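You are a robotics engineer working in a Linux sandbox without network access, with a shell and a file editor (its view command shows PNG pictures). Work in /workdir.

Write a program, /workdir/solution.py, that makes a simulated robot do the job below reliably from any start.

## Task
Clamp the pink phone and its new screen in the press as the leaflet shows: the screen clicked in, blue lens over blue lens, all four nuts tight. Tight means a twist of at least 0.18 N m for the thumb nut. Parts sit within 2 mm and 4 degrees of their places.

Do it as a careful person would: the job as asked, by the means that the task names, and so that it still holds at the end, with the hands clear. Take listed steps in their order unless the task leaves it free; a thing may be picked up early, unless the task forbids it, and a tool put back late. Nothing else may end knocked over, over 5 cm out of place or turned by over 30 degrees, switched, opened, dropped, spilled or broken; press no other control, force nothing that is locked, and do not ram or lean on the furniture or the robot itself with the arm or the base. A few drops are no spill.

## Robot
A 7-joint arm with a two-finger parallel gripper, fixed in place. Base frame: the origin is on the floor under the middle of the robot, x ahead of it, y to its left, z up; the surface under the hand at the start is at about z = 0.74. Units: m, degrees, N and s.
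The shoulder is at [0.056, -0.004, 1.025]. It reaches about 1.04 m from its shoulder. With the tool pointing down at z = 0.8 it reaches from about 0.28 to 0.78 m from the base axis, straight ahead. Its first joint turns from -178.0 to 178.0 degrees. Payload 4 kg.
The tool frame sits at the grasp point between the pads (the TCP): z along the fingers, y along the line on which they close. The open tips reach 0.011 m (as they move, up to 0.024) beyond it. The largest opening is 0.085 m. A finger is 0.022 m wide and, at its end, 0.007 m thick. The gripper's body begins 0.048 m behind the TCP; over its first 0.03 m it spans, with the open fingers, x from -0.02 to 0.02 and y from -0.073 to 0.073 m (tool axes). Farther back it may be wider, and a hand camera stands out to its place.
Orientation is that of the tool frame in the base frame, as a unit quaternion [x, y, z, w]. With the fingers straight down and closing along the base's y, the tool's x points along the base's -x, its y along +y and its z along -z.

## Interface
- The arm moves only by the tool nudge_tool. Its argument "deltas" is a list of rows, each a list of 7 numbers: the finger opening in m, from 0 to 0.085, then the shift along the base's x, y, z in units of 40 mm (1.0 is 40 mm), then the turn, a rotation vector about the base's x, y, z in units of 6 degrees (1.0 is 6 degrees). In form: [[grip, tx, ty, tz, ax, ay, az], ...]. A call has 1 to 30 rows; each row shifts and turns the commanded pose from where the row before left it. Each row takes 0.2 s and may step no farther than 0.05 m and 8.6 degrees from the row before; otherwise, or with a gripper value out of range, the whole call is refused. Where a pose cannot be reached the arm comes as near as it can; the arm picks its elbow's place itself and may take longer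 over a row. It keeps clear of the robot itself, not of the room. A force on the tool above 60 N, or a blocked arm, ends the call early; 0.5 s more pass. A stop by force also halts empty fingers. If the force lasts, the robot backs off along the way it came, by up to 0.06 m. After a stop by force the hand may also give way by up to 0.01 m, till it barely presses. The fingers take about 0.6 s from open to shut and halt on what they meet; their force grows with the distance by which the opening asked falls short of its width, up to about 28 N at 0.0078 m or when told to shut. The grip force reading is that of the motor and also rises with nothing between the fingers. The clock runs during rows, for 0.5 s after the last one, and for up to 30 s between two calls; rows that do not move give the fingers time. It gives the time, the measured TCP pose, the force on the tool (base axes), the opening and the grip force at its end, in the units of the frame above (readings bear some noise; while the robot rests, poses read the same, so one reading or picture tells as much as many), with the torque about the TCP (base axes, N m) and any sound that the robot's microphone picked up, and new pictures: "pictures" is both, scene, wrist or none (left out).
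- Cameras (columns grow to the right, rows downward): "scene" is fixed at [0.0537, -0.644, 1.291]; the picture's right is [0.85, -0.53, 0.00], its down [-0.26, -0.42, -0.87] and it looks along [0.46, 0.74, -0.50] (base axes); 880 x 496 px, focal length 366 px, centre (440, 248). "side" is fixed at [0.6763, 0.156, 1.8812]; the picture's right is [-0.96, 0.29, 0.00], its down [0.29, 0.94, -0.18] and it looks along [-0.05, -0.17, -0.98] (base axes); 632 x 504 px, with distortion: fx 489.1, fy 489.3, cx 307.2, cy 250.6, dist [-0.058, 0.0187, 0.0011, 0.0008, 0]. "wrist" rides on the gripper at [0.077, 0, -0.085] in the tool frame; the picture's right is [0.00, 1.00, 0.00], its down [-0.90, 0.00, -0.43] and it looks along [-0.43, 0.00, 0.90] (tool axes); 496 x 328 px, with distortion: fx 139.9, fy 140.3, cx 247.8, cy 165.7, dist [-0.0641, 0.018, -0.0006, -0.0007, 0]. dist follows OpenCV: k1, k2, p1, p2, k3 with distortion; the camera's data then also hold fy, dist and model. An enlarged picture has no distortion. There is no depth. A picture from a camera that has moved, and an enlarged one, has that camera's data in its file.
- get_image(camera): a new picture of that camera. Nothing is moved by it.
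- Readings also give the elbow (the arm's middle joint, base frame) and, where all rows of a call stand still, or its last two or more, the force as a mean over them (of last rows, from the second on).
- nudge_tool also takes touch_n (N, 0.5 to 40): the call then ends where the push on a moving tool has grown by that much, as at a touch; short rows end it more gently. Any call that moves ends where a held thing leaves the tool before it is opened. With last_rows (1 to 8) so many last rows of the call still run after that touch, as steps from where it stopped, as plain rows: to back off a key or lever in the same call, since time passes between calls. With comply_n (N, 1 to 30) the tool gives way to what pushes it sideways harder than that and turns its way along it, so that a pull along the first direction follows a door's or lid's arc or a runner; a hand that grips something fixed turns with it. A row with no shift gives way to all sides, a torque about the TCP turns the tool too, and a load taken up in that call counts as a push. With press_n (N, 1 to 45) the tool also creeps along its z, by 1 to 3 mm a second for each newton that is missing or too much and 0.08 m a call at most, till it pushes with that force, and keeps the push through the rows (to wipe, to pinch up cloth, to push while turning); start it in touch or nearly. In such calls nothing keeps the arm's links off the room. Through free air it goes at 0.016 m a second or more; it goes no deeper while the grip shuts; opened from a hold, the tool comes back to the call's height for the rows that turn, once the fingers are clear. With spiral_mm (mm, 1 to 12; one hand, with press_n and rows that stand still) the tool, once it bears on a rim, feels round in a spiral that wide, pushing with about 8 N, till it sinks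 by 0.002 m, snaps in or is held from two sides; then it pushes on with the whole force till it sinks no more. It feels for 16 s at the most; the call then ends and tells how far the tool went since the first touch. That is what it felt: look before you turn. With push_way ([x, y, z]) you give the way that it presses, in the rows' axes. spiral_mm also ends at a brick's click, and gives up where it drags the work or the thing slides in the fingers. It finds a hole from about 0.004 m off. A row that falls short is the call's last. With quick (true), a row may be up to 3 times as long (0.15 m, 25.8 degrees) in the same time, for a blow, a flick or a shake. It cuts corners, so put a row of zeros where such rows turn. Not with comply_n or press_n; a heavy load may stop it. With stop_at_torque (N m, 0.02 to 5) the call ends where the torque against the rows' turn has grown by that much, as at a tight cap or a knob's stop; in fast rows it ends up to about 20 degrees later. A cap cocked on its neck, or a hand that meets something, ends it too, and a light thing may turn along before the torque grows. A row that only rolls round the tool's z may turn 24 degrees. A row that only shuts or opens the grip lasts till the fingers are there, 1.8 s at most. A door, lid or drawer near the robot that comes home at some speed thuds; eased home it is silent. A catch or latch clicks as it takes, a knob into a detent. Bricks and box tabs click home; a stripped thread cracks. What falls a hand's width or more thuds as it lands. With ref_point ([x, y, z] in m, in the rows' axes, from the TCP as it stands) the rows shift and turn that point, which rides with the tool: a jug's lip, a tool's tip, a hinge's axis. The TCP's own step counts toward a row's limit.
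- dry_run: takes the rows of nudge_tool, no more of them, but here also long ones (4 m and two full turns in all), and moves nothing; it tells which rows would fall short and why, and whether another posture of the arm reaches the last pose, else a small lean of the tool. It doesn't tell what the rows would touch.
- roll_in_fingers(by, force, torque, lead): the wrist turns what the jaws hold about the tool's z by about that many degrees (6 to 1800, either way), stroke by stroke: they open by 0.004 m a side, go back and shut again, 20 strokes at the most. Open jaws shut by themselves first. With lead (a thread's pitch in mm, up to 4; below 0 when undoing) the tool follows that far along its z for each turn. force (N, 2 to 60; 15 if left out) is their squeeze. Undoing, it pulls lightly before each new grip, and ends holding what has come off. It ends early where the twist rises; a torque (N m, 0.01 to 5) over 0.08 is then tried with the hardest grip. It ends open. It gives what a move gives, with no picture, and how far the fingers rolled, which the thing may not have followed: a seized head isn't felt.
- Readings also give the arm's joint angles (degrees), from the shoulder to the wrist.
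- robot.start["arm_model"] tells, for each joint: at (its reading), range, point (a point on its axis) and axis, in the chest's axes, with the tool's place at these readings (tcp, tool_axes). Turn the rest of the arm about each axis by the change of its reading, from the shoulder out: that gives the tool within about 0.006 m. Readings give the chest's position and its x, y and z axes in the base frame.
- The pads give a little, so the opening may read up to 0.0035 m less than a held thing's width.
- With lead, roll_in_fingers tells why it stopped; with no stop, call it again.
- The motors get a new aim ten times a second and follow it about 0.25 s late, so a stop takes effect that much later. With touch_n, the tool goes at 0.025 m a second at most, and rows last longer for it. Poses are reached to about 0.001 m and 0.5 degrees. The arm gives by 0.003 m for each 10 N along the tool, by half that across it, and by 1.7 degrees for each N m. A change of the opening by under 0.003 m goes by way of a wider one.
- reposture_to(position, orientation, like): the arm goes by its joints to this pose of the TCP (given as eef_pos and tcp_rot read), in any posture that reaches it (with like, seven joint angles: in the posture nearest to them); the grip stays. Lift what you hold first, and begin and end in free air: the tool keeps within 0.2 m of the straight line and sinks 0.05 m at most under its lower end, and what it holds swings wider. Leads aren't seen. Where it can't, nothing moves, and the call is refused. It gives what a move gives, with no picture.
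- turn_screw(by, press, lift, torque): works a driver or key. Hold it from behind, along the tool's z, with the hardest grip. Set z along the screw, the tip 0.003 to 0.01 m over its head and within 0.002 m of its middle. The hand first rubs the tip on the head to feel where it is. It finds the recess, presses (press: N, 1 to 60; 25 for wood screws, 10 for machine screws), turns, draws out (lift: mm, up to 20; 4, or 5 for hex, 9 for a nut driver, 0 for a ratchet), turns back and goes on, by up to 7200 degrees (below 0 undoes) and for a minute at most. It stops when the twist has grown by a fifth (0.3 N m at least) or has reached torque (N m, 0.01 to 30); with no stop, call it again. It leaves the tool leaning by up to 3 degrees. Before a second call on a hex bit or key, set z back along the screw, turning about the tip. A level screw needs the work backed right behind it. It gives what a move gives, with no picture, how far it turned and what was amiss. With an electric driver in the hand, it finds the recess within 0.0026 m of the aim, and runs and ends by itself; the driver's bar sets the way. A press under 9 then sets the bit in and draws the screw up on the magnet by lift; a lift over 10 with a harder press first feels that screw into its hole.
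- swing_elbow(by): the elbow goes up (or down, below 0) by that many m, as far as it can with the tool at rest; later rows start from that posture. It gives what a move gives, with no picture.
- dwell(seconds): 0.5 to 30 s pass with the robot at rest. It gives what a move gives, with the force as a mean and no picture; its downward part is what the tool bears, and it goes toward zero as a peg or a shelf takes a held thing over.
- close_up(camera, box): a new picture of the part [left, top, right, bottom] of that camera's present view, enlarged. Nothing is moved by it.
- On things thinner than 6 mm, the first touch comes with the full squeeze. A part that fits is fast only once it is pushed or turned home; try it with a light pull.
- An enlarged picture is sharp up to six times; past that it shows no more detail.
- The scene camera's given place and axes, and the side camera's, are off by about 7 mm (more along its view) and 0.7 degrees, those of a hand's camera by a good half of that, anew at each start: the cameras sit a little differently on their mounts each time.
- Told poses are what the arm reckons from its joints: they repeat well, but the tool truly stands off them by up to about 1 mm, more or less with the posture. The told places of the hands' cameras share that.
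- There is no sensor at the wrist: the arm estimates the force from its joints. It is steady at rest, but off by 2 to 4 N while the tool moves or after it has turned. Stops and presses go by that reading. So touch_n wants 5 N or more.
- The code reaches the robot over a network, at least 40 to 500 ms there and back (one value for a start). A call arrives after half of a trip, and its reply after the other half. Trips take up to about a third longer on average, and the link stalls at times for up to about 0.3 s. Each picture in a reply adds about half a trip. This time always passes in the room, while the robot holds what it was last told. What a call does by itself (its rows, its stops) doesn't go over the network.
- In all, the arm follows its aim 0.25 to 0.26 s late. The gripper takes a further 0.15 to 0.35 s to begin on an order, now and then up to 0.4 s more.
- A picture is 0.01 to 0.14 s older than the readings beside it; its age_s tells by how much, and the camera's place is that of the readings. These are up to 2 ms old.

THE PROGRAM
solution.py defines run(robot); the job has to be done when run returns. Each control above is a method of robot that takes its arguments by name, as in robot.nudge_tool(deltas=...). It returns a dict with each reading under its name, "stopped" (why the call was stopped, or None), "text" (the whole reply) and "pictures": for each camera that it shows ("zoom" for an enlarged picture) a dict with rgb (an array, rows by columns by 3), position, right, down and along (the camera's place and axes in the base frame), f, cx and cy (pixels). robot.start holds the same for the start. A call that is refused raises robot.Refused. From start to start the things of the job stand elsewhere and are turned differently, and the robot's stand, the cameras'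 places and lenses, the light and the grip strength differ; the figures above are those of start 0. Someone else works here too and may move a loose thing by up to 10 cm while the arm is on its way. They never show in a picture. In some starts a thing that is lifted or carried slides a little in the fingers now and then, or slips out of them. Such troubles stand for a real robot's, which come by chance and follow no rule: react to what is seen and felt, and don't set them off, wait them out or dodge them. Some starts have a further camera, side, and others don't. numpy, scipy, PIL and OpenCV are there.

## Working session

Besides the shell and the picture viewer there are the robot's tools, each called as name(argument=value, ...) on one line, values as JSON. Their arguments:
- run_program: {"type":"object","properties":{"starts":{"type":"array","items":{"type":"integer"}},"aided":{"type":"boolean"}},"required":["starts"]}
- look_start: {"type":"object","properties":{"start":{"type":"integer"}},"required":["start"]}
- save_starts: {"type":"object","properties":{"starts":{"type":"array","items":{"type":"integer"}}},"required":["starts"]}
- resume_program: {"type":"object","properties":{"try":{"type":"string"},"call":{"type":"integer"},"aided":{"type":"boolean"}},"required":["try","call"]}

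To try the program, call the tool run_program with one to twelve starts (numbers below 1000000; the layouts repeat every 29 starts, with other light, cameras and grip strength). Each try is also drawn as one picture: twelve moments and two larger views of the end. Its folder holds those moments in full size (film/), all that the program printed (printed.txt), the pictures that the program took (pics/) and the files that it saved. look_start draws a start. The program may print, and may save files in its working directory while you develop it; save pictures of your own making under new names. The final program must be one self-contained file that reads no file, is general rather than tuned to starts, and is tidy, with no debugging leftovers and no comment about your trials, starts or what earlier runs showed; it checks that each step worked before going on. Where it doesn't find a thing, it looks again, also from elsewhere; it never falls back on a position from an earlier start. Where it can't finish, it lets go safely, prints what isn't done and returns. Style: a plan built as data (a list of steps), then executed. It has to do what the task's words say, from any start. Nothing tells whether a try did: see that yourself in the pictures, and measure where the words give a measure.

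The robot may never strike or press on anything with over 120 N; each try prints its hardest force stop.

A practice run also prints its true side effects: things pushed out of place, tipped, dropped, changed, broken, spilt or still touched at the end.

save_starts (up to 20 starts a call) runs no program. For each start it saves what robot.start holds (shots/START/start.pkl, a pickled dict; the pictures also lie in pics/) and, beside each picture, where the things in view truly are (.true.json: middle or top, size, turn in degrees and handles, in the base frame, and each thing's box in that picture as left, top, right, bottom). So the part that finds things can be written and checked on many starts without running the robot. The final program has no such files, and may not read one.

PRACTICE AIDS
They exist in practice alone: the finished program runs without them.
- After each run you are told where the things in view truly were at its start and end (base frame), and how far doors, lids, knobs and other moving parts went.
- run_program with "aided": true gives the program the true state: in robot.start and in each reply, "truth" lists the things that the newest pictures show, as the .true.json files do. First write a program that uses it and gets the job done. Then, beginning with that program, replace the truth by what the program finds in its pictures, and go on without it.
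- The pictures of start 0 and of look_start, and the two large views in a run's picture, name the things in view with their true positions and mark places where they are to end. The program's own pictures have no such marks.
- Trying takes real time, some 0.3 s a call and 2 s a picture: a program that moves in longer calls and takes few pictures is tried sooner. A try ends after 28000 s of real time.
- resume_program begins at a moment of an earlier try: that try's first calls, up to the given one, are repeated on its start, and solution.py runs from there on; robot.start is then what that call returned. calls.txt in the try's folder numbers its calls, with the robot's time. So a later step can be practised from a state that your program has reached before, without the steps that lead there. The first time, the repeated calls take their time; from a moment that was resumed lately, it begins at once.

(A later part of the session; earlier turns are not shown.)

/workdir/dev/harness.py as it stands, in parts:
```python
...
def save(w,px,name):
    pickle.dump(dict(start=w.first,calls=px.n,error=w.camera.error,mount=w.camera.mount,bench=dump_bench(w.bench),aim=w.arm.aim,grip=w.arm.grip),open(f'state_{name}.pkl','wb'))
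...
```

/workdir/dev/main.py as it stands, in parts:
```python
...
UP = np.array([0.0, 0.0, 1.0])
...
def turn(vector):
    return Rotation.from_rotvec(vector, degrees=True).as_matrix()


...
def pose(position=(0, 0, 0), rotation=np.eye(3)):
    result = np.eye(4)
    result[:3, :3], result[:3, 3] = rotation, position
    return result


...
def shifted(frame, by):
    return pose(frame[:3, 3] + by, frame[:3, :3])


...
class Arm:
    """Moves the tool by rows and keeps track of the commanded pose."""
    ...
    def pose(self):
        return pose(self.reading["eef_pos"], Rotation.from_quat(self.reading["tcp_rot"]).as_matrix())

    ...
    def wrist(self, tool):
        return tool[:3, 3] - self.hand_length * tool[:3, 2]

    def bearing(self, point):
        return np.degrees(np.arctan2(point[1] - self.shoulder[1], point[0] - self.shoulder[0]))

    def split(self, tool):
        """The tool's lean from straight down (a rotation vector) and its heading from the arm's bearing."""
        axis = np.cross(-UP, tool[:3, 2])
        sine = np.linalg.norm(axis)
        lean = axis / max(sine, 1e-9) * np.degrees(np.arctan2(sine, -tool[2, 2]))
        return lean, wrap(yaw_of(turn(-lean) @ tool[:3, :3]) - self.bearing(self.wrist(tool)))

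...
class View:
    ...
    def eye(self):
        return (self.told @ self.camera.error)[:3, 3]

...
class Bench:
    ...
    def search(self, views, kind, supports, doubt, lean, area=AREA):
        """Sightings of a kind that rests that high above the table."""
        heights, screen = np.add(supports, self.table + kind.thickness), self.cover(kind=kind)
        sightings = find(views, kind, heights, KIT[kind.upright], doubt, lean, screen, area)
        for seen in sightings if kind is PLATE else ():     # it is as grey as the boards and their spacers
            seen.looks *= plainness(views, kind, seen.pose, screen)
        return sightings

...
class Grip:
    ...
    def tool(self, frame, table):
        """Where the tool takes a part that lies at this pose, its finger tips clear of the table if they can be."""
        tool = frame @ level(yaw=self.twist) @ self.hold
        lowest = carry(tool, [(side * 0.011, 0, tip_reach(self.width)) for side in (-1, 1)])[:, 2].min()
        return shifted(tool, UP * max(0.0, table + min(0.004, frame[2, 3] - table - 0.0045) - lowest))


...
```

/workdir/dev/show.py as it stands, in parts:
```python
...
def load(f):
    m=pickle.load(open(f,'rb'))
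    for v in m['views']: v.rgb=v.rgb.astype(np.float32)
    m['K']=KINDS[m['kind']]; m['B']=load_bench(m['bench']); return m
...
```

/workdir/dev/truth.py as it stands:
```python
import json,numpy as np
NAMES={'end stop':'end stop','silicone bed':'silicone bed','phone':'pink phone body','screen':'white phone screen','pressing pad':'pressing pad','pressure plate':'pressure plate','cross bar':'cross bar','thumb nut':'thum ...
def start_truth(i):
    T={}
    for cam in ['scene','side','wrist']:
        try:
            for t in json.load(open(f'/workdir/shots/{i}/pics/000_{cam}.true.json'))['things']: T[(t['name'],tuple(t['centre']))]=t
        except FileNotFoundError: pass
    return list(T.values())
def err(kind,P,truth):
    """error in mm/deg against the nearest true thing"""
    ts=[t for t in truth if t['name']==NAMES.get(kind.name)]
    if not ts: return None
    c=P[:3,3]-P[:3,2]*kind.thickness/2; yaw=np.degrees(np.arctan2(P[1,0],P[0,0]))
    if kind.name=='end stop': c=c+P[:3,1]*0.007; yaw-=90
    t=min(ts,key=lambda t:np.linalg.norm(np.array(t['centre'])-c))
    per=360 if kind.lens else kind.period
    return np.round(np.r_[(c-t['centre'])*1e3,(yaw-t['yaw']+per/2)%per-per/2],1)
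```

```bash
cd /workdir; cat dev/src/75_build.py dev/src/80_plan.py; cat dev/harness.py; cat solution.py; cat dev/dev_solution.py
```

```text
# ---------------------------------------------------------------- the steps of the job

NUT_SET = 0.0592        # the top of a nut above the press where its thread begins
NUT_FLATS = 0.0249      # the fingers shut to less than this on a nut's flats


def screwed(frame, by):
    """The frame after it has been turned that far down an upright thread."""
    return pose(frame[:3, 3] - UP * THREAD_PITCH * by / 360, turn(-UP * by) @ frame[:3, :3])


class Worker(Handler):
    """Each step raises Trouble unless it is seen or felt to have worked, and may then be begun again."""

    def get_ready(self):
        """Find the press, calibrate the camera on it, feel its height, and find the leaflet and the parts."""
        arm, bench, camera = self.arm, self.bench, self.camera
        tools = self.lookouts()
        arm.grip = WIDEST
        arm.reposture(tools[0])
        views = self.survey(tools)
        top = TABLE_HEIGHT + PRESS.thickness
        seen = max((sighting for view in views for sighting in find([view], PRESS, [top], 1, 0.01, 0.5)),
                   key=lambda sighting: sighting.quality, default=None)
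        if not seen or seen.quality < 0.4:
            raise Trouble("the press is not seen")
        press = level(*seen.pose[:2, 3], top, wrap(yaw_of(seen.pose) + 90, 180) - 90)
        close = []
        for x, y, height, heading in ((0.05, -0.06, 0.16, 180), (0.03, 0.02, 0.11, 180), (0.06, -0.06, 0.11, 90),
                                      (-0.06, -0.06, 0.13, 90), (-0.05, -0.06, 0.16, 0), (-0.03, 0.02, 0.11, 0)):
            arm.sweep(press @ level(x, y, height, heading) @ FINGERS_DOWN)
            arm.rest(1)
            close.append(camera.look_at(carry(press, PRESS.points), 0.025))
        press = calibrate(camera, close, press)
        arm.line(press @ level(z=0.1) @ FINGERS_DOWN)
        press = shifted(press, UP * self.feel_top(press, 0.01))
        arm.lift(0.05)
        bench.press = calibrate(camera, close, press)
        bench.map_table(views)
        bench.find_leaflet(views)
        bench.take_stock(views)
        if bench.missing():
            self.look_round()

    def recover(self):
        """After a mishap, empty the hand and see where everything is now."""
        arm = self.arm
        if self.bench.leaflet is not None:
            self.free_hand()
        if self.bench.leaflet is None or arm.reading["joint angles"][5] < 0:
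            arm.lift(max(0.0, TABLE_HEIGHT + 0.25 - arm.aim[2, 3]), 0.02)
            arm.reposture(self.lookout(arm.bearing(arm.aim[:3, 3]), 0.45, 0.4))
        if self.bench.leaflet is not None:
            self.look_round()

    # -- building up the stack

    def line_up(self, place, rise):
        """Hold the part that high above its place in the press; returns the tool's pose with the part home."""
        expect(self.arm.line(shifted(self.bench.press @ place @ inverse(self.in_hand), UP * rise), 0.01))
        self.check_hold()
        return self.look_in_hand() @ place @ inverse(self.in_hand)

    def insert(self, kind, place, rim, short=0.0):
        """Fetch a part, lower it past the rim to its place, or at most `short` of it, and let it go."""
        arm, press = self.arm, self.bench.press
        turns = [0.0] if kind.lens else np.arange(0.0, 360.0, kind.period)
        place = inverse(press) @ self.fetch(kind, [press @ place @ level(yaw=yaw) for yaw in turns])
        part, bottom = self.held, place[2, 3] - kind.thickness
        over, enough = rim - bottom + 0.02, short + min(0.003, (rim - bottom) / 2)
        self.travel(shifted(press @ place @ inverse(self.in_hand), UP * over))
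        self.line_up(place, over)
        for attempt in range(6):
            home = self.line_up(place, rim - bottom + 0.005)
            arm.settle(shifted(home, UP * (rim - bottom + 0.0018)), 0.0 if kind is NUT else kind.radius)
            arm.lower(home[2, 3] - 0.004)
            self.check_hold()
            if attempt and arm.pose[2, 3] - home[2, 3] > enough:
                arm.rest(2, press_n=12, spiral_mm=3)
                self.check_hold()
            if arm.pose[2, 3] - home[2, 3] <= enough:
                self.let_go()
                return part
            arm.lift(home[2, 3] + rim - bottom + 0.01 - arm.pose[2, 3], 0.003)
            arm.aim = arm.pose
        raise Trouble(f"the {kind.name} does not go into its place")

    def hover(self, part, target):
        """Hold the open hand over a place in the press, and return what lies about there."""
        grip, _ = self.upright_way(part, shifted(target, UP * 0.05), [target]) or (None, None)
        if grip is None:
            raise Trouble("the hand cannot get over the press")
        self.arm.grip = grip.opening
        self.travel(shifted(target @ grip.hold, UP * 0.04))

    def seen_at(self, part, target):
        seen = self.inspect(part, 0.004, 0.002, 1.0)
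        return seen.outline * seen.looks > 0.3 and seen.stray(target) < 0.004

    def seat(self, kind, place, rim):
        """Put a part in its place, unless it has fallen there."""
        bench = self.bench
        target, slack = bench.press @ place, min(0.002, (rim - place[2, 3] + kind.thickness) / 3)
        part = next((part for part in bench.loose if part.kind is kind and part.stray(target) < 0.008), None)
        if part:
            self.hover(part, target)
        if not (part and self.seen_at(part, target) and self.feel_top(target, 0.012) < slack):
            part = self.insert(kind, place, rim)
            if not self.seen_at(part, target) or (kind in (BED, PAD, PLATE) and self.feel_top(target, 0.012) > slack):
                raise Trouble(f"the {kind.name} does not sit in its place")
        part.pose = target
        bench.note_seated(part)

    def coax(self, part, target):
        """Slide a part to its place under two finger tips and push it down; returns how high it then stands."""
        arm, spread = self.arm, 0.025
        top = level(*part.pose[:2, 3], part.pose[2, 3] + tip_reach(spread), yaw_of(arm.aim)) @ FINGERS_DOWN
        slide = level(*target[:2, 3], 0, yaw_of(target)) @ inverse(level(*part.pose[:2, 3], 0, yaw_of(part.pose)))
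        arm.set_grip(spread)
        expect(arm.line(shifted(top, UP * 0.006), 0.005, touch_n=10))
        arm.lower(target[2, 3] + tip_reach(spread) - 0.005)
        arm.lift(-0.002)
        goal = (slide @ arm.pose)[:3, 3]
        arm.line(slide @ arm.aim, 0.0005)
        for _ in range(4):
            behind = (goal - arm.pose[:3, 3]) * (1, 1, 0)
            if np.linalg.norm(behind) > 0.0003:
                arm.line(shifted(arm.aim, behind), 0.0005)
        arm.lift(-0.008, 0.001)
        height = arm.pose[2, 3] - tip_reach(spread) - target[2, 3]
        arm.lift(0.012, 0.002)
        arm.grip = 0.07
        arm.lift(0.033, 0.005)
        arm.aim = arm.pose
        return height

    def clicked(self):
        return self.arm.heard.rfind("snap") > self.arm.heard.rfind("pop")

    def fit_screen(self, height):
        """Lay the screen on the phone, lens over lens, and press it till it clicks."""
        arm, bench = self.arm, self.bench
        phone = bench.seated[-1]
        screen = next((part for part in bench.loose if part.kind is SCREEN and part.stray(phone.pose) < 0.02), None)
        if screen:
            self.hover(screen, phone.pose)
        else:
            self.hover(phone, phone.pose)
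            seen = self.inspect(phone, 0.002, 0.0003, 0.1)
            if seen.stray(phone.pose) > 0.004:
                raise Trouble("the phone does not lie as it should")
            phone.pose, arm.heard = seen.pose, ""
        target = level(*phone.pose[:2, 3], bench.press[2, 3] + height, yaw_of(phone.pose))
        screen = screen or self.insert(SCREEN, inverse(bench.press) @ target, 0.024, 0.004)
        for _ in range(8):
            seen = self.inspect(screen, 0.004, 0.002, 1.0)
            if seen.quality < 0.3 or seen.stray(target) > 0.02:
                raise Trouble("the screen does not lie on the phone, lens over lens")
            screen.pose = seen.pose
            if self.coax(screen, target) < 0.001 and self.clicked():
                bench.note_seated(screen)
                return
        raise Trouble("the screen does not click in")

    # -- clamping

    def reach_nut(self, nut):
        """Bring the open fingers round a nut on its stud, square to its flats and with room to roll."""
        arm = self.arm
        grip = min(upright_grips(NUT)[::2], key=lambda grip: abs(arm.split(nut.pose @ grip.hold)[1] - 50))
        tool, arm.grip = nut.pose @ grip.hold, grip.opening
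        self.travel(shifted(tool, UP * 0.018))
        if arm.lower(tool[2, 3], 0.003, 10) or arm.settle(tool, 0.0, 0.0008):
            raise Trouble("the fingers met something on their way to the nut")

    def screw_on(self, place, stud):
        """Set a nut on a stud and spin it down till it is felt to stand just clear of the bar."""
        arm, bench = self.arm, self.bench
        target = bench.press @ place
        if not any(part.kind is NUT and part.stray(target) < 0.008 for part in bench.seated):
            self.seat(NUT, level(*place[:2, 3], NUT_SET), stud)
        nut = bench.seated[-1]
        for _ in range(12):
            strokes = min(4, round((nut.pose[2, 3] - target[2, 3]) / THREAD_PITCH * 3))
            if strokes > 0:
                self.reach_nut(nut)
                opening = arm.grip
                arm.command("roll_in_fingers", by=120 * strokes, lead=THREAD_PITCH * 1000, torque=0.08)
                nut.pose = screwed(nut.pose, arm.reading["fingers rolled"])
                arm.set_grip(opening)
                continue
            arm.lift(0.025)
            height = self.feel_top(target, 0.008)
            if height < -0.002:
                break
            if height < 0.0006:
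                return
            nut.pose[2, 3] = target[2, 3] + height
        bench.doubt(bench.seated.pop())
        raise Trouble("the nut does not run down its thread")

    def twist(self, nut):
        """Turn a nut on a little with the hardest grip. True if it holds so fast that its corners
        force the fingers off its flats, which takes about 0.4 N m."""
        arm = self.arm
        self.reach_nut(nut)
        opening = arm.grip
        arm.set_grip(0.0)
        narrowest, forced = arm.opening, False
        for _ in range(7):
            expect(arm.line(screwed(arm.aim, 10)))
            nut.pose, narrowest = screwed(nut.pose, 10), min(narrowest, arm.opening)
            forced = narrowest < NUT_FLATS and arm.opening > narrowest + 0.0007
            if forced:
                break
        arm.set_grip(opening)
        return forced

    def tighten(self):
        """Go round the nuts crosswise, to keep the load even, till all four hold fast in the same round."""
        nuts = [part for part in self.bench.seated if part.kind is NUT]
        for _ in range(20):
            if all([self.twist(nut) for nut in nuts]):
                return
        raise Trouble("a nut does not come tight")

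    def check_click(self, height):
        """If the screen was last heard to pop out, press on the stack till it snaps in again."""
        arm = self.arm
        if not self.clicked():
            tool = self.bench.press @ level(z=height + tip_reach(0.0), yaw=90) @ FINGERS_DOWN
            arm.set_grip(0.0)
            self.travel(shifted(tool, UP * 0.01))
            arm.lower(tool[2, 3] - 0.012, touch_n=30)
            arm.lift(0.04)
        if not self.clicked():
            raise Trouble("the screen has popped out")

    def withdraw(self):
        self.arm.grip = WIDEST
        self.travel(self.lookouts()[2])


# ---------------------------------------------------------------- the plan

STUDS = CORNERS * (STUD_X, STUD_Y)      # in crosswise order

# A place is the pose of a part's top face in the press; after it comes the height of the rim to be passed.
PLAN = [
    ("survey the table", Worker.get_ready),
    ("set the first end stop", Worker.seat, STOP, level(PIN_X, 0, 0.024, 90), PIN_HEIGHT),
    ("set the second end stop", Worker.seat, STOP, level(-PIN_X, 0, 0.024, -90), PIN_HEIGHT),
    ("lay in the bed", Worker.seat, BED, level(z=0.006), STOP.thickness),
    ("lay in the phone", Worker.seat, PHONE, level(z=0.014), STOP.thickness),
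    ("click in the screen", Worker.fit_screen, 0.015),
    ("lay on the pad", Worker.seat, PAD, level(z=0.022), STOP.thickness),
    ("lay on the plate", Worker.seat, PLATE, level(z=0.030), STOP.thickness),
    ("set the first bar", Worker.seat, BAR, level(STUD_X, 0, 0.040, 90), STUD_HEIGHT),
    ("set the second bar", Worker.seat, BAR, level(-STUD_X, 0, 0.040, 90), STUD_HEIGHT),
    *((f"screw on nut {number}", Worker.screw_on, level(*stud, 0.0545), STUD_HEIGHT) for number, stud in enumerate(STUDS, 1)),
    ("tighten the nuts", Worker.tighten),
    ("check the screen's click", Worker.check_click, 0.030),
    ("take the hand away", Worker.withdraw),
]
ATTEMPTS = 6


def carry_out(robot, worker, title, action, *arguments):
    """Do one step, looking round and beginning again after a mishap; True if it got done."""
    for attempt in range(ATTEMPTS):
        try:
            if attempt:
                worker.recover()
            action(worker, *arguments)
            return True
        except (Trouble, robot.Refused) as trouble:
            print(f"{title}: {trouble}")
    return False


def run(robot):
    worker = Worker(robot)
    for number, step in enumerate(PLAN):
        if not carry_out(robot, worker, *step):
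            carry_out(robot, worker, "let go", Worker.recover)
            print("Not done:", "; ".join(title for title, *_ in PLAN[number:]))
            return
    print("The phone and its screen are clamped in the press.")
"""dev only: logging, state saving and resuming"""
import sys,pickle,time,traceback,copy,builtins
import numpy as np
import main
from main import *
np.set_printoptions(suppress=True,linewidth=200)
def key(k): return k.name if k.upright is k else f'{k.name}#{ON_SIDE.index(k)}'
KINDS={key(k):k for k in [PRESS,LEAFLET,*KIT,*ON_SIDE]}
TRUE={'end stop':'end stop','silicone bed':'silicone bed','phone':'pink phone body','screen':'white phone screen','pressing pad':'pressing pad','pressure plate':'pressure plate','cross bar':'cross bar','thumb nut':'thumb nut'}
def mm(v): return np.round(np.asarray(v)*1e3,1)
class Proxy:
    def __init__(s,robot,base=0): s.r=robot; s.start=robot.start; s.Refused=robot.Refused; s.n=base; s.log=open('trace.txt','w'); s.last=robot.start; s.truth=None; s.hook=None
    def say(s,*a): s.log.write(' '.join(str(x) for x in a)+'\n'); s.log.flush()
    def __getattr__(s,name):
        f=getattr(s.r,name)
        def call(**k):
            if s.hook: s.hook(name,k)
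            r=f(**k); s.n+=1
            if r.get('truth'): s.truth=r['truth']
            a={x:(len(y) if x=='deltas' else y) for x,y in k.items() if x not in ('position','orientation','like','camera')}
            if 'eef_pos' in r:
                s.last=r
                extra={x:y for x,y in r.items() if x not in ('time_s','eef_pos','tcp_rot','contact_force','torque','grip_width','gripper_force','joint angles','elbow','chest position','chest axes','text','pictures','stopped','truth','mean force') and not x.startswith('joints allow') and not x.startswith('stopped in')}
                a=' '.join(f'{x[:5]}={y}' for x,y in a.items())
                st=(r['stopped'] or '').replace('the force on the tool changed by as much as was asked','TOUCH').replace('stopped in ','')[:50].split('; the comm')[0]
                s.say(f"{s.n} {name[:5]} {a} t={r['time_s']} p={r['eef_pos']} F={r['contact_force']} w={r['grip_width']} j={np.round(r['joint angles']).astype(int).tolist()} {st} {extra or ''}".replace(', ',','))
            else: s.say(s.n,name,a.get('box',''))
            return r
        return call
class Cam: pass
def strip(view):
    v=copy.copy(view); v.camera=Cam(); v.camera.error=view.camera.error.copy(); v.camera.mount=view.camera.mount; v.rgb=v.rgb.astype(np.uint8); return v
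def dump_bench(b):
    d=dict(vars(b)); 
    d['last']=[b.last] if b.last else []
    for k in ('loose','seated','known','blanks','last'): d[k]=[(key(p.kind),p.pose.copy(),p.fit,p.looks) for p in d[k]]
    return d
def load_bench(d):
    b=Bench(); vars(b).update(d)
    for k in ('loose','seated','lost','known','blanks','last'): setattr(b,k,[Sighting(KINDS[n],P,f,l) for n,P,f,l in d.get(k,[])])
    b.last=next(iter(b.last if 'last' in d else [p for p in b.loose+b.lost if not p.quality]),None)
    return b
def brief(x):
    if isinstance(x,Kind): return x.name
    if isinstance(x,Sighting): return f'<{key(x.kind)} {mm(x.pose[:3,3])} yaw {yaw_of(x.pose):.1f} tilt {tilt_of(x.pose):.1f} q {x.fit:.2f}*{x.looks:.2f}>'
    if isinstance(x,Grip): return f'<grip h{x.heading:.0f} l{x.lean} t{x.twist} a{x.along}>'
    if isinstance(x,np.ndarray) and x.shape==(4,4): return f'[{mm(x[:3,3])} {yaw_of(x):.1f}]'
    if isinstance(x,float): return f'{x:.4f}'
    if isinstance(x,(bool,np.bool_,int,type(None),str)): return str(x)
    return '.'
def true_of(px,s):
    ts=px.truth if isinstance(px.truth,list) else (px.truth or {}).get('things',[])
    ts=[t for t in ts if t['name']==TRUE.get(s.kind.name)]
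    if not ts: return ''
    c=carry(s.pose,[0,s.kind.outline[:,1].max()/2+s.kind.outline[:,1].min()/2,-s.kind.thickness/2]); t=min(ts,key=lambda t:np.linalg.norm(t['centre']-c))
    return f"true-seen={mm(t['centre']-c)} tilt {t['tilt']}"
def setup(robot,state=None):
    st=pickle.load(open(state,'rb')) if state else None
    if st:
        for k in ('arm_model',): robot.start[k]=st['start'][k]
        robot.start['pictures']=dict(robot.start.get('pictures') or {}); robot.start['pictures']['wrist']=st['start']['pictures']['wrist']
    px=Proxy(robot,st['calls'] if st else 0); w=Worker(px)
    w.first=st['start'] if st else {k:robot.start[k] for k in ('arm_model','pictures')}
    if st:
        w.camera.error,w.camera.mount=st['error'],st['mount']; w.bench=load_bench(st['bench']); w.arm.grip=st['grip']
    orig=main.measure; w.records=[]
    def measure(views,kind,guess,spans,leeway,screen=None):
        r=orig(views,kind,guess,spans,leeway,screen)
        f=sys._getframe(1); who=f.f_code.co_name
        while who.startswith('<'): f=f.f_back; who=f.f_code.co_name
        callers=[x.name for x in traceback.extract_stack()]
        if not {'find','calibrate','take_stock','study'}&set(callers):
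            d=inverse(guess)@r.pose
            px.say(f"   m{len(w.records):03d} {who} {kind.name} fit={r.fit:.2f} all={r.outline:.2f} looks={r.looks:.2f} d={mm(d[:3,3])} r={np.round(turn_of(d),1)} {true_of(px,r)}")
            pickle.dump(dict(views=[strip(v) for v in views],kind=key(kind),guess=guess,spans=spans,leeway=leeway,pose=r.pose,bench=dump_bench(w.bench)|dict(bare=None,cells=None),call=px.n,truth=px.truth),open(f'm{len(w.records):03d}.pkl','wb'))
            w.records.append(0)
        return r
    main.measure=measure
    def wrap_method(cls,name):
        f=getattr(cls,name)
        def g(self,*a,**k):
            px.say(f' > {name}',*map(brief,a)); r=f(self,*a,**k)
            if r is not None: px.say(f' < {name}',brief(r))
            return r
        setattr(cls,name,g)
    for name in ('pick','put_aside','feel_top','coax','recover','let_go','seen_at','line_up','locate','twist','look_round'):
        if hasattr(Worker,name): wrap_method(Worker,name)
    study=Bench.study
    def study_(self,views,part):
        t=time.process_time(); r=study(self,views,part)
        if 'take_stock' in [x.name for x in traceback.extract_stack()]: return r
        px.say(f"   m{len(w.records):03d} study {len(views)} views cpu {time.process_time()-t:.0f} {brief(r)} {true_of(px,r)}")
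        pickle.dump(dict(views=[strip(v) for v in views],kind=key(r.kind),was=key(part.kind),guess=part.pose,pose=r.pose,bench=dump_bench(w.bench)|dict(bare=None,cells=None),call=px.n,truth=px.truth),open(f'm{len(w.records):03d}.pkl','wb')); w.records.append(0)
        return r
    Bench.study=study_
    ts=Bench.take_stock; w.stocks=0
    def take_stock(self,views,*a):
        pickle.dump(dict(views=[strip(v) for v in views],bench=dump_bench(self),call=px.n,truth=px.truth,args=a),open(f'stock{w.stocks}.pkl','wb')); w.stocks+=1
        t=time.process_time(); ts(self,views,*a)
        px.say(f'   stock{w.stocks-1} cpu {time.process_time()-t:.0f} missing',[k.name for k in self.missing()])
        for p in self.loose: px.say('    ',brief(p),true_of(px,p))
    Bench.take_stock=take_stock
    return w,px
def save(w,px,name):
    pickle.dump(dict(start=w.first,calls=px.n,error=w.camera.error,mount=w.camera.mount,bench=dump_bench(w.bench),aim=w.arm.aim,grip=w.arm.grip),open(f'state_{name}.pkl','wb'))
def steps(robot,state=None,first=0,last=99,prepare=None):
    w,px=setup(robot,state); t0=time.time()
    if prepare: prepare(w,px)
    def log(*a): px.say('!!',*a); ('left the tool' in str(a[0])) or builtins.print(f'@{px.n}',str(a[0])[:90])
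    main.print=log
    for i,step in enumerate(PLAN):
        if not first<=i<=last: continue
        px.say(f'== {i} {step[0]}')
        if not carry_out(px,w,*step): print('FAILED at',i); carry_out(px,w,'let go',Worker.recover); break
        save(w,px,i+1)
    else: print('DONE')
    px.say('heard',w.arm.heard)
    print(f'real {time.time()-t0:.0f}s cpu {time.process_time():.0f}s')
    return w,px
def scene(w,px,at=None,r=35):
    at=w.bench.press[:3,3]+UP*0.02 if at is None else at
    sc=w.first['pictures']['scene']; p=carry(inverse(camera_pose(sc)),at); u,v=p[:2]/p[2]*sc['f']+(sc['cx'],sc['cy'])
    px.close_up(camera='scene',box=[int(u-r),int(v-r*0.6),int(u+r),int(v+r*0.55)])
def news(r):
    std=('time_s','eef_pos','tcp_rot','contact_force','torque','grip_width','gripper_force','joint angles','elbow','chest','joints allow','mean force')
    return [l for l in r['text'].split('\n') if not l.startswith(std)]
def which(robot):
    import glob
    p=np.array(robot.start['pictures']['scene']['position'])
    for f in glob.glob('/workdir/shots/*/start.pkl'):
        if np.allclose(pickle.load(open(f,'rb'))['pictures']['scene']['position'],p,atol=1e-5): return int(f.split('/')[-2])
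    return -1
def injector(chance=0.45,kinds=None,window=(0.3,9.0),most=2,seed=0):
    """drop held parts at random moments"""
    def prepare(w,px):
        rng=np.random.default_rng(int(abs(px.start['pictures']['scene']['position'][0])*1e6)+seed)
        st=dict(part=None,at=None,count={}); raw=px.r
        class R:
            Refused=raw.Refused
            def __getattr__(s,n): return getattr(raw,n)
            def nudge_tool(s,**k):
                now=px.last['time_s']
                if w.held is None: st['part']=None
                elif st['part'] is not w.held:
                    st['part']=w.held; key=(w.held.kind.name,len(w.bench.seated))
                    go=(kinds is None or w.held.kind in kinds) and st['count'].get(key,0)<most and rng.random()<chance*(0.5 if st['count'].get(key) else 1)
                    st['at']=now+rng.uniform(*window) if go else None; st['key']=key
                rows=k['deltas']
                if w.held is not None and st['at'] and len(k)==1 and now+0.2*len(rows)+0.7>st['at']:
                    i=int(np.clip((st['at']-now)/0.2,0,min(len(rows),26))); g=rows[0][0]; st['at']=None
                    st['count'][st['key']]=st['count'].get(st['key'],0)+1
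                    tail=(rows[i:i+3]+[[0]*7]*4)[:4]; wide=min(0.085,w.width+0.008)
                    raw.nudge_tool(deltas=rows[:i]+[[wide,*r[1:]] for r in tail]); px.n+=1
                    r=dict(raw.nudge_tool(deltas=[[g,0,0,0,0,0,0]]*4)); r['stopped']='stopped in row 1: the held thing left the tool'
                    px.say('   DROP',w.held.kind.name,r['eef_pos']); return r
                return raw.nudge_tool(**k)
        px.r=R()
    return prepare
def no_screwing():
    PLAN[10:]=[(f'set nut {n}',Worker.seat,NUT,level(*s,NUT_SET),STUD_HEIGHT) for n,s in enumerate(STUDS,1)]
import sys
sys.path.insert(0,'/workdir/dev')
from harness import *
def run(robot):
    w,px=steps(robot,prepare=injector(0.35,kinds=(STOP,SCREEN,BAR),most=1))
    scene(w,px,r=45)
import sys
sys.path.insert(0,'/workdir/dev')
from harness import *
def run(robot):
    w,px=steps(robot)
    scene(w,px,r=45)
```

```bash
cd /workdir; cat dev/t_reach.py; cat dev/t_re.py; ls shots; ls runs | tail -30; python3 - <<'E'
import pickle
s=pickle.load(open('shots/0/start.pkl','rb'))
for k,v in s['arm_model'].items(): print(k,v)
print(s['chest position'],s['chest axes'])
E
```

```text
import pickle
from main import *
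from truth import *
class R: pass
KN={'end stop':STOP,'silicone bed':BED,'pink phone body':PHONE,'white phone screen':SCREEN,'pressing pad':PAD,'pressure plate':PLATE,'cross bar':BAR,'thumb nut':NUT}
for i in range(15):
    r=R(); r.start=pickle.load(open(f'/workdir/shots/{i}/start.pkl','rb')); arm=Arm(r)
    out=[]
    for t in start_truth(i):
        k=KN.get(t['name'])
        if not k: continue
        P=level(*t['centre'][:2],t['foot_top_z'][1],t['yaw']+(90 if k is STOP else 0))
        best=None
        for lean in range(0,60,3):
            for s in (1,-1):
                for h,w in k.grips:
                    Rr=turn(UP*h)@FINGERS_DOWN[:3,:3]@turn((0,s*lean,0))
                    T=P@pose(np.array([0,0,-k.thickness+k.hang])-Rr[:,2]*tip_reach(w),Rr)
                    if arm.can_reach(T) and best is None: best=(s*lean,h)
        if best is None or best[0]: out.append(f"{k.name} {np.round(P[:2,3],2)} yaw {t['yaw']} r={np.linalg.norm(P[:2,3]-arm.shoulder[:2]):.3f} {best}")
    print(i,np.round(arm.shoulder,3),np.round(r.start['eef_pos'],2),' | '.join(out))
"""offline: redo every re-survey of the given runs and compare with the truth"""
import sys,glob,time,pickle
from harness import *
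from multiprocessing import Pool
cv2.setNumThreads(1)
def one(f):
    d=pickle.load(open(f,'rb'))
    if not d['truth']: return None
    for v in d['views']: v.rgb=v.rgb.astype(np.float32)
    b=load_bench(d['bench']); b.blanks=[]; lostk=[p.kind.name for p in b.loose+b.lost if not p.quality]
    t0=time.process_time(); b.take_stock(d['views']); dt=time.process_time()-t0
    T=d['truth'] if isinstance(d['truth'],list) else d['truth']['things']; out=[]
    for p in b.loose:
        c=carry(p.pose,[0,p.kind.outline[:,1].max()/2+p.kind.outline[:,1].min()/2,-p.kind.thickness/2])
        ts=[t for t in T if t['name']==TRUE[p.kind.name]]
        if not ts: continue
        t=min(ts,key=lambda t:np.linalg.norm(t['centre']-c)); e=mm(c-t['centre'])
        tt=min(t['tilt'],180-t['tilt']); st=tilt_of(p.pose) if p.kind in KIT else 90-tilt_of(p.pose)
        bad=np.hypot(*e[:2])>7 or abs(e[2])>4 or abs(tt-st)>5
        if bad or p.kind not in KIT: out.append(f'{"BAD " if bad else ""}{key(p.kind)} e={e} tilt {st:.0f}/{t["tilt"]} q={p.fit:.2f}*{p.looks:.2f}')
    if out or b.missing(): return f"{f.split('runs/')[1][:-4]} {dt:.0f}s miss {[k.name for k in b.missing()]} "+' | '.join(out)
    return f'ok {dt:.0f}'
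if __name__=='__main__':
    jobs=[f for r in sys.argv[1:] for f in sorted(glob.glob(f'/workdir/runs/{r}.pkl'))]
    ok=[]
    with Pool(2) as P:
        for r in P.imap(one,jobs):
            if r and r.startswith('ok'): ok.append(int(r[3:]))
            elif r: print(r,flush=True)
    print('ok',len(ok),'cpu mean/max',np.mean(ok),max(ok))
0
1
10
11
12
13
14
2
3
4
5
6
7
8
9
023_start5
023_start6
023_start7
024_start2
024_start3
024_start7
025_start29
025_start30
025_start31
025_start32
025_start33
025_start34
025_start35
025_start36
025_start37
025_start38
025_start39
025_start40
026_start41
026_start42
026_start43
026_start58
026_start59
026_start60
026_start61
026_start62
026_start63
026_start64
026_start65
026_start66
at [-44.04, 33.26, -84.52, 80.9, 33.2, 94.61, 143.59]
range [[-175.0, 175.0], [-126.0, 126.0], [-175.0, 175.0], [2.0, 145.0], [-175.0, 175.0], [-117.0, 117.0], [-175.0, 175.0]]
point [[0.06, 0.0, -0.1284], [0.0563, -0.0039, 0.0], [0.1348, -0.0887, 0.1759], [0.2143, -0.1648, 0.3553], [0.3782, -0.0374, 0.3756], [0.4631, 0.0254, 0.3841], [0.463, 0.0256, 0.2166]]
axis [[0.0, 0.0, 1.0], [0.6952, 0.7188, 0.0], [-0.3943, 0.3813, -0.8362], [-0.5319, 0.6473, 0.546], [-0.8023, -0.5914, -0.0805], [-0.5933, 0.805, 0.0002], [0.0, -0.0003, 1.0]]
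slides [False, False, False, False, False, False, False]
tcp [0.463, 0.0256, 0.0746]
tool_axes [[-1.0, 0.0003, 0.0], [0.0003, 1.0, 0.0003], [0.0, 0.0003, -1.0]]
[-0.0, -0.0, 1.0248] [[1.0, 0.0, 0.0], [0.0, 1.0, 0.0], [0.0, 0.0, 1.0]]
```

```bash
cd /workdir; cat > dev/t_bend.py <<'E'
import pickle,re,glob,sys
from main import *
np.set_printoptions(suppress=True,linewidth=200,precision=1)
class R: pass
def fk(st,q):
    m=st['arm_model']; T=np.eye(4)
    for at,p,a,v in zip(m['at'],m['point'],m['axis'],q):
        Rr=turn(np.array(a)*(v-at)); p=np.array(p); T=T@pose(p-Rr@p,Rr)
    P=T@pose(m['tcp'],np.array(m['tool_axes']).T)
    return shifted(P,st['chest position'])
def bend(self,tool):
    span = self.wrist(tool) - self.shoulder
    far, out = np.linalg.norm(span), np.linalg.norm(span[:2])
    ahead, aside, up = tool[:3, 2] @ turn(UP * self.bearing(self.wrist(tool)))
    sag = np.arccos(np.clip((far ** 2 + self.forearm ** 2 - self.upper_arm ** 2) / (2 * far * self.forearm),-1,1))
    return np.degrees(np.arctan2(span[2], out) - sag - np.arctan2(up, ahead)),out,far,np.degrees(np.arctan2(ahead,-up)),np.degrees(np.arcsin(aside))
rows=[]
for f in sorted(glob.glob('/workdir/runs/02[56]_start*/trace.txt')):
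    n=int(f.split('start')[1].split('/')[0])%29
    r=R(); r.start=pickle.load(open(f'/workdir/shots/{n}/start.pkl','rb')); arm=Arm(r)
    for l in open(f):
        m=re.search(r'p=(\[.*?\]).* j=(\[.*?\])',l)
        if not m: continue
        p,q=np.array(eval(m[1])),np.array(eval(m[2])); T=fk(r.start,q)
        rows.append((*bend(arm,T),*q,np.linalg.norm(p[:2]-arm.shoulder[:2]),p[2],np.linalg.norm(T[:3,3]-p),'out of' in l,int(f.split('start')[1].split('/')[0])))
A=np.array(rows); np.save('/tmp/bend.npy',A)
print(arm.upper_arm,arm.forearm,arm.hand_length,arm.shoulder,len(A),np.percentile(A[:,14],[50,99])*1e3)
for lo in range(-60,130,10):
    s=A[(A[:,0]>=lo)&(A[:,0]<lo+10)]
    if len(s): print(lo,len(s),'j6',np.percentile(s[:,10],[0,5,50,95,100]),'j3',np.percentile(s[:,7],[0,50,100]),'j5',np.percentile(s[:,9],[0,50,100]),'oor',s[:,15].sum(),sorted(set(s[:,16].astype(int)))[:8])
E
cd dev; python3 t_bend.py; python3 t_reach.py
```

```text
0.4207416905341157 0.3144033963972069 0.3095002584813137 [ 0.1 -0.   1. ] 26063 [ 5.4 11.5]
-50 11 j6 [-42. -42. -36. -25. -25.] j3 [-34. -29.  57.] j5 [-1. 30. 34.] oor 0.0 [np.int64(43), np.int64(66)]
-40 47 j6 [-41. -40. -22.  28.  28.] j3 [-73. -18.  62.] j5 [-35.  34. 145.] oor 0.0 [np.int64(43), np.int64(66)]
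-30 13 j6 [-20.  -18.8 -17.   27.   27. ] j3 [-75.  50.  66.] j5 [-37.   7. 138.] oor 0.0 [np.int64(43), np.int64(66)]
-20 19 j6 [-21. -21. -10.  -2.  -2.] j3 [-30. -14.  61.] j5 [-44. -17.  17.] oor 0.0 [np.int64(62), np.int64(63), np.int64(64), np.int64(66)]
-10 50 j6 [-9.  -8.6 -2.   6.1  7. ] j3 [-35.   4.  68.] j5 [-44.   2.  18.] oor 0.0 [np.int64(29), np.int64(31), np.int64(35), np.int64(39), np.int64(42), np.int64(60), np.int64(62), np.int64(64)]
0 75 j6 [ 1.  1.  7. 11. 12.] j3 [-40.   9.  72.] j5 [-39.   6.  33.] oor 0.0 [np.int64(29), np.int64(30), np.int64(31), np.int64(33), np.int64(35), np.int64(37), np.int64(39), np.int64(42)]
10 158 j6 [11. 12. 18. 27. 32.] j3 [-41.  11.  68.] j5 [-61.  -3.  32.] oor 0.0 [np.int64(29), np.int64(30), np.int64(31), np.int64(32), np.int64(33), np.int64(35), np.int64(36), np.int64(37)]
20 370 j6 [21. 22. 28. 36. 45.] j3 [-39.   4.  76.] j5 [-57.  -3.  29.] oor 0.0 [np.int64(29), np.int64(30), np.int64(31), np.int64(32), np.int64(33), np.int64(35), np.int64(36), np.int64(38)]
30 904 j6 [30. 32. 38. 49. 66.] j3 [-41.  12.  81.] j5 [-61.  -5.  30.] oor 0.0 [np.int64(29), np.int64(30), np.int64(31), np.int64(32), np.int64(33), np.int64(34), np.int64(35), np.int64(36)]
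40 1812 j6 [-51.  41.  48.  54.  68.] j3 [-54.   10.5  83. ] j5 [-56.  -7. 160.] oor 0.0 [np.int64(29), np.int64(30), np.int64(31), np.int64(32), np.int64(33), np.int64(34), np.int64(35), np.int64(36)]
50 9247 j6 [-109.   51.   56.   62.   78.] j3 [-81.   2. 108.] j5 [-44.  -2. 157.] oor 4.0 [np.int64(29), np.int64(30), np.int64(31), np.int64(32), np.int64(33), np.int64(34), np.int64(35), np.int64(36)]
60 8186 j6 [-117.   61.   66.   71.   88.] j3 [-82.   4. 117.] j5 [-59.  -3. 123.] oor 0.0 [np.int64(29), np.int64(30), np.int64(31), np.int64(32), np.int64(33), np.int64(34), np.int64(35), np.int64(36)]
70 4743 j6 [-99.  71.  76.  81.  93.] j3 [-66.   0. 101.] j5 [-57.  -1. 175.] oor 0.0 [np.int64(29), np.int64(30), np.int64(31), np.int64(32), np.int64(33), np.int64(34), np.int64(35), np.int64(36)]
80 299 j6 [-99.  81.  83.  90.  93.] j3 [-35.   3.  85.] j5 [-46.  -1. 114.] oor 0.0 [np.int64(29), np.int64(30), np.int64(31), np.int64(32), np.int64(33), np.int64(34), np.int64(36), np.int64(37)]
90 51 j6 [91. 91. 95. 99. 99.] j3 [-15.   0.  28.] j5 [-16.  14.  22.] oor 0.0 [np.int64(30), np.int64(33), np.int64(37), np.int64(40), np.int64(42), np.int64(59), np.int64(60), np.int64(62)]
100 49 j6 [ 99.   99.  104.  109.6 110. ] j3 [-14.   2.  27.] j5 [-15.  14.  22.] oor 0.0 [np.int64(30), np.int64(33), np.int64(37), np.int64(40), np.int64(42), np.int64(59), np.int64(62)]
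110 29 j6 [110. 111. 114. 118. 118.] j3 [-13. -10.  26.] j5 [-31.   1.  18.] oor 0.0 [np.int64(30), np.int64(40), np.int64(62)]
0 [0.06  0.    1.025] [0.46 0.03 1.1 ] end stop [ 0.84 -0.38] yaw -176.0 r=0.864 (33, 90.0) | cross bar [ 0.74 -0.29] yaw -88.0 r=0.741 (12, 0.0)
1 [0.06  0.    1.025] [0.46 0.02 1.04] end stop [ 0.82 -0.1 ] yaw 171.0 r=0.762 (9, 90.0) | end stop [0.63 0.56] yaw -48.0 r=0.801 (15, 0.0) | screen [0.73 0.39] yaw -90.0 r=0.774 (24, 180.0)
2 [ 0.06  -0.     1.025] [0.49 0.24 1.04] end stop [0.77 0.48] yaw 119.0 r=0.855 (27, 180.0) | screen [0.65 0.42] yaw -90.0 r=0.727 (6, 180.0)
3 [ 0.06  -0.     1.025] [0.43 0.17 1.07] end stop [0.9  0.27] yaw 155.0 r=0.885 (57, 90.0) | cross bar [ 0.72 -0.29] yaw -92.0 r=0.716 (3, 0.0)
4 [ 0.06  -0.     1.025] [0.41 0.16 1.03] end stop [0.71 0.62] yaw -86.0 r=0.896 (54, 0.0) | phone [0.62 0.47] yaw -104.0 r=0.731 (6, 180.0) | screen [0.71 0.44] yaw -104.0 r=0.787 (18, 180.0) | thumb nut [0.75 0.24] yaw -94.0 r=0.734 (6, 60)
5 [ 0.06  -0.     1.025] [0.51 0.18 1.02] end stop [0.86 0.44] yaw 143.0 r=0.914 (45, 180.0) | screen [0.7  0.38] yaw -86.0 r=0.747 (15, 180.0)
6 [0.06  0.    1.025] [ 0.48 -0.26  1.06] end stop [0.72 0.56] yaw -43.0 r=0.866 (27, 0.0)
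7 [0.06  0.    1.025] [0.43 0.05 1.06] end stop [ 0.78 -0.2 ] yaw 178.0 r=0.749 (6, 90.0) | end stop [0.71 0.57] yaw 2.0 r=0.867 (42, -90.0) | screen [0.67 0.4 ] yaw -93.0 r=0.730 (6, 180.0) | thumb nut [0.74 0.25] yaw -103.0 r=0.727 (3, 90)
8 [ 0.06  -0.     1.025] [0.22 0.3  1.1 ] end stop [0.66 0.54] yaw -58.0 r=0.805 (18, 0.0) | screen [0.72 0.4 ] yaw -83.0 r=0.770 (33, 180.0)
9 [0.06  0.    1.025] [ 0.38 -0.26  1.11] end stop [0.75 0.4 ] yaw 177.0 r=0.800 (21, 90.0)
10 [0.06  0.    1.025] [0.43 0.33 1.06] end stop [0.75 0.55] yaw 11.0 r=0.882 (39, -90.0) | screen [0.71 0.4 ] yaw -88.0 r=0.759 (18, 180.0)
11 [0.06  0.    1.025] [0.42 0.11 1.11] end stop [0.71 0.54] yaw -88.0 r=0.843 (33, 0.0) | screen [0.72 0.36] yaw -90.0 r=0.748 (15, 180.0)
12 [0.06  0.    1.025] [0.32 0.33 1.07] screen [0.72 0.32] yaw -90.0 r=0.737 (12, 180.0) | thumb nut [0.75 0.19] yaw 105.0 r=0.717 (3, 210)
13 [0.06  0.    1.025] [ 0.4  -0.15  1.11] end stop [ 0.74 -0.37] yaw 160.0 r=0.772 (12, 90.0) | end stop [0.87 0.45] yaw 15.0 r=0.930 (45, -90.0)
14 [0.06  0.    1.025] [ 0.43 -0.21  1.09] end stop [0.71 0.57] yaw -67.0 r=0.866 (30, 0.0) | thumb nut [0.54 0.54] yaw 156.0 r=0.720 (3, 180)
```

```bash
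cd /workdir/dev; python3 - <<'E'
import numpy as np
np.set_printoptions(suppress=True,linewidth=200,precision=2)
A=np.load('/tmp/bend.npy')
s=A[(A[:,0]<10)&(~np.isin(A[:,16],[43,66]))]
print('bend out far leanout aside | j | r z')
for r in s[::2]: print(r[[0,1,2,3,4]],r[5:12].astype(int),r[12:14],int(r[16]))
E
```

```text
bend out far leanout aside | j | r z
[ 3.83  0.38  0.38 20.47 -4.2 ] [ 15  36   9 120 -16   4   5] [0.48 0.79] 29
[-0.02  0.37  0.37 20.16 -3.74] [ 13  39   6 121 -16   0   5] [0.48 0.77] 29
[-0.98  0.37  0.37 21.13 -4.  ] [ 13  39   6 121 -16  -1   5] [0.48 0.77] 29
[ 8.65  0.37  0.38 19.83 -4.04] [ 17  32  12 120 -16   9   4] [0.48 0.82] 29
[  9.48   0.4    0.4   14.47 -15.87] [ 38  44  31 116 -27  11 -24] [0.49 0.77] 29
[ 6.82  0.38  0.39 19.07  9.56] [-11  37 -15 118  -6   7  35] [0.48 0.79] 29
[ 4.8   0.38  0.39 20.1   9.47] [-11  38 -15 118  -6   5  34] [0.48 0.78] 29
[ 3.83  0.38  0.38 21.35 -2.89] [ 11  35   7 120 -17   4   8] [0.48 0.79] 29
[-0.96  0.37  0.37 21.03 -2.8 ] [  9  39   4 121 -17  -1   9] [0.48 0.77] 29
[-0.96  0.37  0.37 21.03 -2.8 ] [  9  39   4 121 -17  -1   9] [0.48 0.77] 29
[ 4.78  0.37  0.38 21.45 -3.08] [ 11  34   8 120 -17   5   8] [0.48 0.8 ] 29
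[ 3.87  0.39  0.39 22.12 -1.04] [ 17  37   0 117  14   4 -16] [0.5  0.79] 30
[ 0.95  0.39  0.39 21.05 -1.55] [ 18  40   2 118  14   1 -17] [0.5  0.77] 30
[ 0.95  0.39  0.39 21.05 -1.55] [ 18  40   2 118  14   1 -17] [0.5  0.77] 30
[ 9.71  0.39  0.4  21.3  -1.38] [ 15  33  -2 116  14  10 -16] [0.5  0.82] 30
[-4.97  0.37  0.37 27.02 -1.76] [ 36  37   4 121   7  -5 -11] [0.51 0.79] 31
[-8.97  0.37  0.37 27.06 -2.15] [ 36  41   5 121   6  -9 -11] [0.51 0.77] 31
[-8.97  0.37  0.37 27.06 -2.15] [ 36  41   5 121   6  -9 -11] [0.51 0.77] 31
[-1.    0.37  0.38 28.05 -2.11] [ 36  33   4 120   6  -1 -11] [0.51 0.82] 31
[  9.1    0.48   0.48  28.5  -13.7 ] [ 66  43  13 100  29  11  42] [0.62 0.82] 33
[  7.15   0.4    0.42  28.85 -14.46] [ 71  32  18 113  33   9  38] [0.55 0.86] 33
[  8.72   0.48   0.48  28.78 -13.7 ] [ 65  43  12 100  33  11  38] [0.62 0.82] 33
[  2.57   0.48   0.48  28.59 -13.6 ] [ 68  49  17 101  32   4  36] [0.62 0.77] 33
[  3.39   0.48   0.48  27.77 -14.21] [ 68  49  17 101  32   5  36] [0.62 0.77] 33
[  3.33   0.48   0.48  27.83 -14.28] [ 68  49  17 101  33   5  35] [0.62 0.77] 33
[  9.56   0.48   0.48  27.94 -14.28] [ 65  43  12 100  33  12  38] [0.62 0.82] 33
[-3.58  0.35  0.35 23.36 15.73] [ -7  39 -26 124   6  -3  31] [0.47 0.79] 35
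[-8.75  0.35  0.35 23.32 15.87] [ -6  43 -24 125   6  -8  32] [0.47 0.77] 35
[-7.74  0.35  0.35 23.3  15.79] [ -6  43 -24 124   6  -7  32] [0.47 0.77] 35
[ 1.57  0.35  0.36 22.43 15.64] [ -9  36 -28 123   6   2  30] [0.47 0.82] 35
[ 6.95  0.37  0.37 18.05 -1.93] [ 40  34   2 121   6   7 -13] [0.46 0.79] 37
[  6.97   0.44   0.45  23.58 -32.67] [ 98  50  45 108   5  10 -66] [0.57 0.82] 39
[  2.23   0.45   0.45  23.19 -32.37] [ 97  55  43 108   4   6 -68] [0.57 0.79] 39
[ -0.15   0.45   0.45  22.52 -32.22] [ 97  58  42 108   2   4 -68] [0.57 0.76] 39
[  3.46   0.45   0.45  24.1  -32.33] [ 98  53  44 108   3   7 -67] [0.57 0.8 ] 39
[  5.57   0.49   0.49  29.67 -32.56] [ 89  55  44  98   3  10 -62] [0.64 0.82] 42
[  1.94   0.49   0.49  29.35 -32.37] [ 88  59  43  98   2   7 -63] [0.64 0.79] 42
[ -0.69   0.49   0.49  29.28 -32.72] [ 88  62  43  98   1   5 -64] [0.64 0.76] 42
[  0.73   0.48   0.48  27.56 -34.06] [ 92  59  45 102   1   6 -64] [0.62 0.79] 42
[ 6.94  0.37  0.37 14.08 -2.25] [ 15  38   2 121   8   7 -16] [0.45 0.77] 42
[ 6.94  0.37  0.37 14.08 -2.25] [ 15  38   2 121   8   7 -16] [0.45 0.77] 42
[  8.09   0.36   0.36  10.97 -14.09] [ 42  38  17 124  24   9 -76] [0.42 0.77] 59
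[ 7.98  0.38  0.4  27.03 -1.63] [ 33  29   2 116   4   8  -7] [0.53 0.86] 60
[-2.    0.39  0.39 27.03 -1.67] [ 34  37   3 118   4  -2  -7] [0.52 0.8 ] 60
[-6.99  0.38  0.38 27.02 -1.41] [ 34  41   3 119   4  -7  -7] [0.53 0.77] 60
[-3.    0.37  0.37 26.02 -1.57] [ 34  36   3 121   4  -3  -7] [0.51 0.8 ] 60
[ 1.23  0.34  0.34 19.9  22.73] [ -5  39 -39 126  16   2  34] [0.45 0.82] 62
[-6.04  0.34  0.34 19.91 22.84] [ -1  44 -33 127  17  -5  35] [0.45 0.78] 62
[-10.15   0.33   0.33  19.42  22.87] [  2  47 -30 128  17  -9  36] [0.45 0.76] 62
[-5.92  0.32  0.33 20.22 23.48] [ -4  42 -35 129  18  -5  35] [0.44 0.79] 62
[-10.46   0.42   0.43  41.88   1.95] [ 42  39 -10 110 -17 -11  23] [0.63 0.86] 63
[-19.83   0.42   0.42  41.76   1.5 ] [ 40  48 -14 111 -17 -21  26] [0.63 0.79] 63
[-18.94   0.4    0.4   41.94   2.08] [ 39  43 -15 115 -17 -20  25] [0.61 0.82] 63
[ 5.79  0.33  0.35 22.97 14.73] [ -9  29 -29 125  -7   6  39] [0.46 0.85] 64
[-5.46  0.33  0.34 23.22 14.68] [ -6  38 -26 127  -5  -5  40] [0.46 0.79] 64
[-10.56   0.33   0.33  23.11  14.1 ] [ -5  42 -24 128  -4 -10  40] [0.46 0.77] 64
[-5.43  0.32  0.33 22.36 15.11] [ -9  37 -27 129  -4  -5  40] [0.44 0.8 ] 64
```

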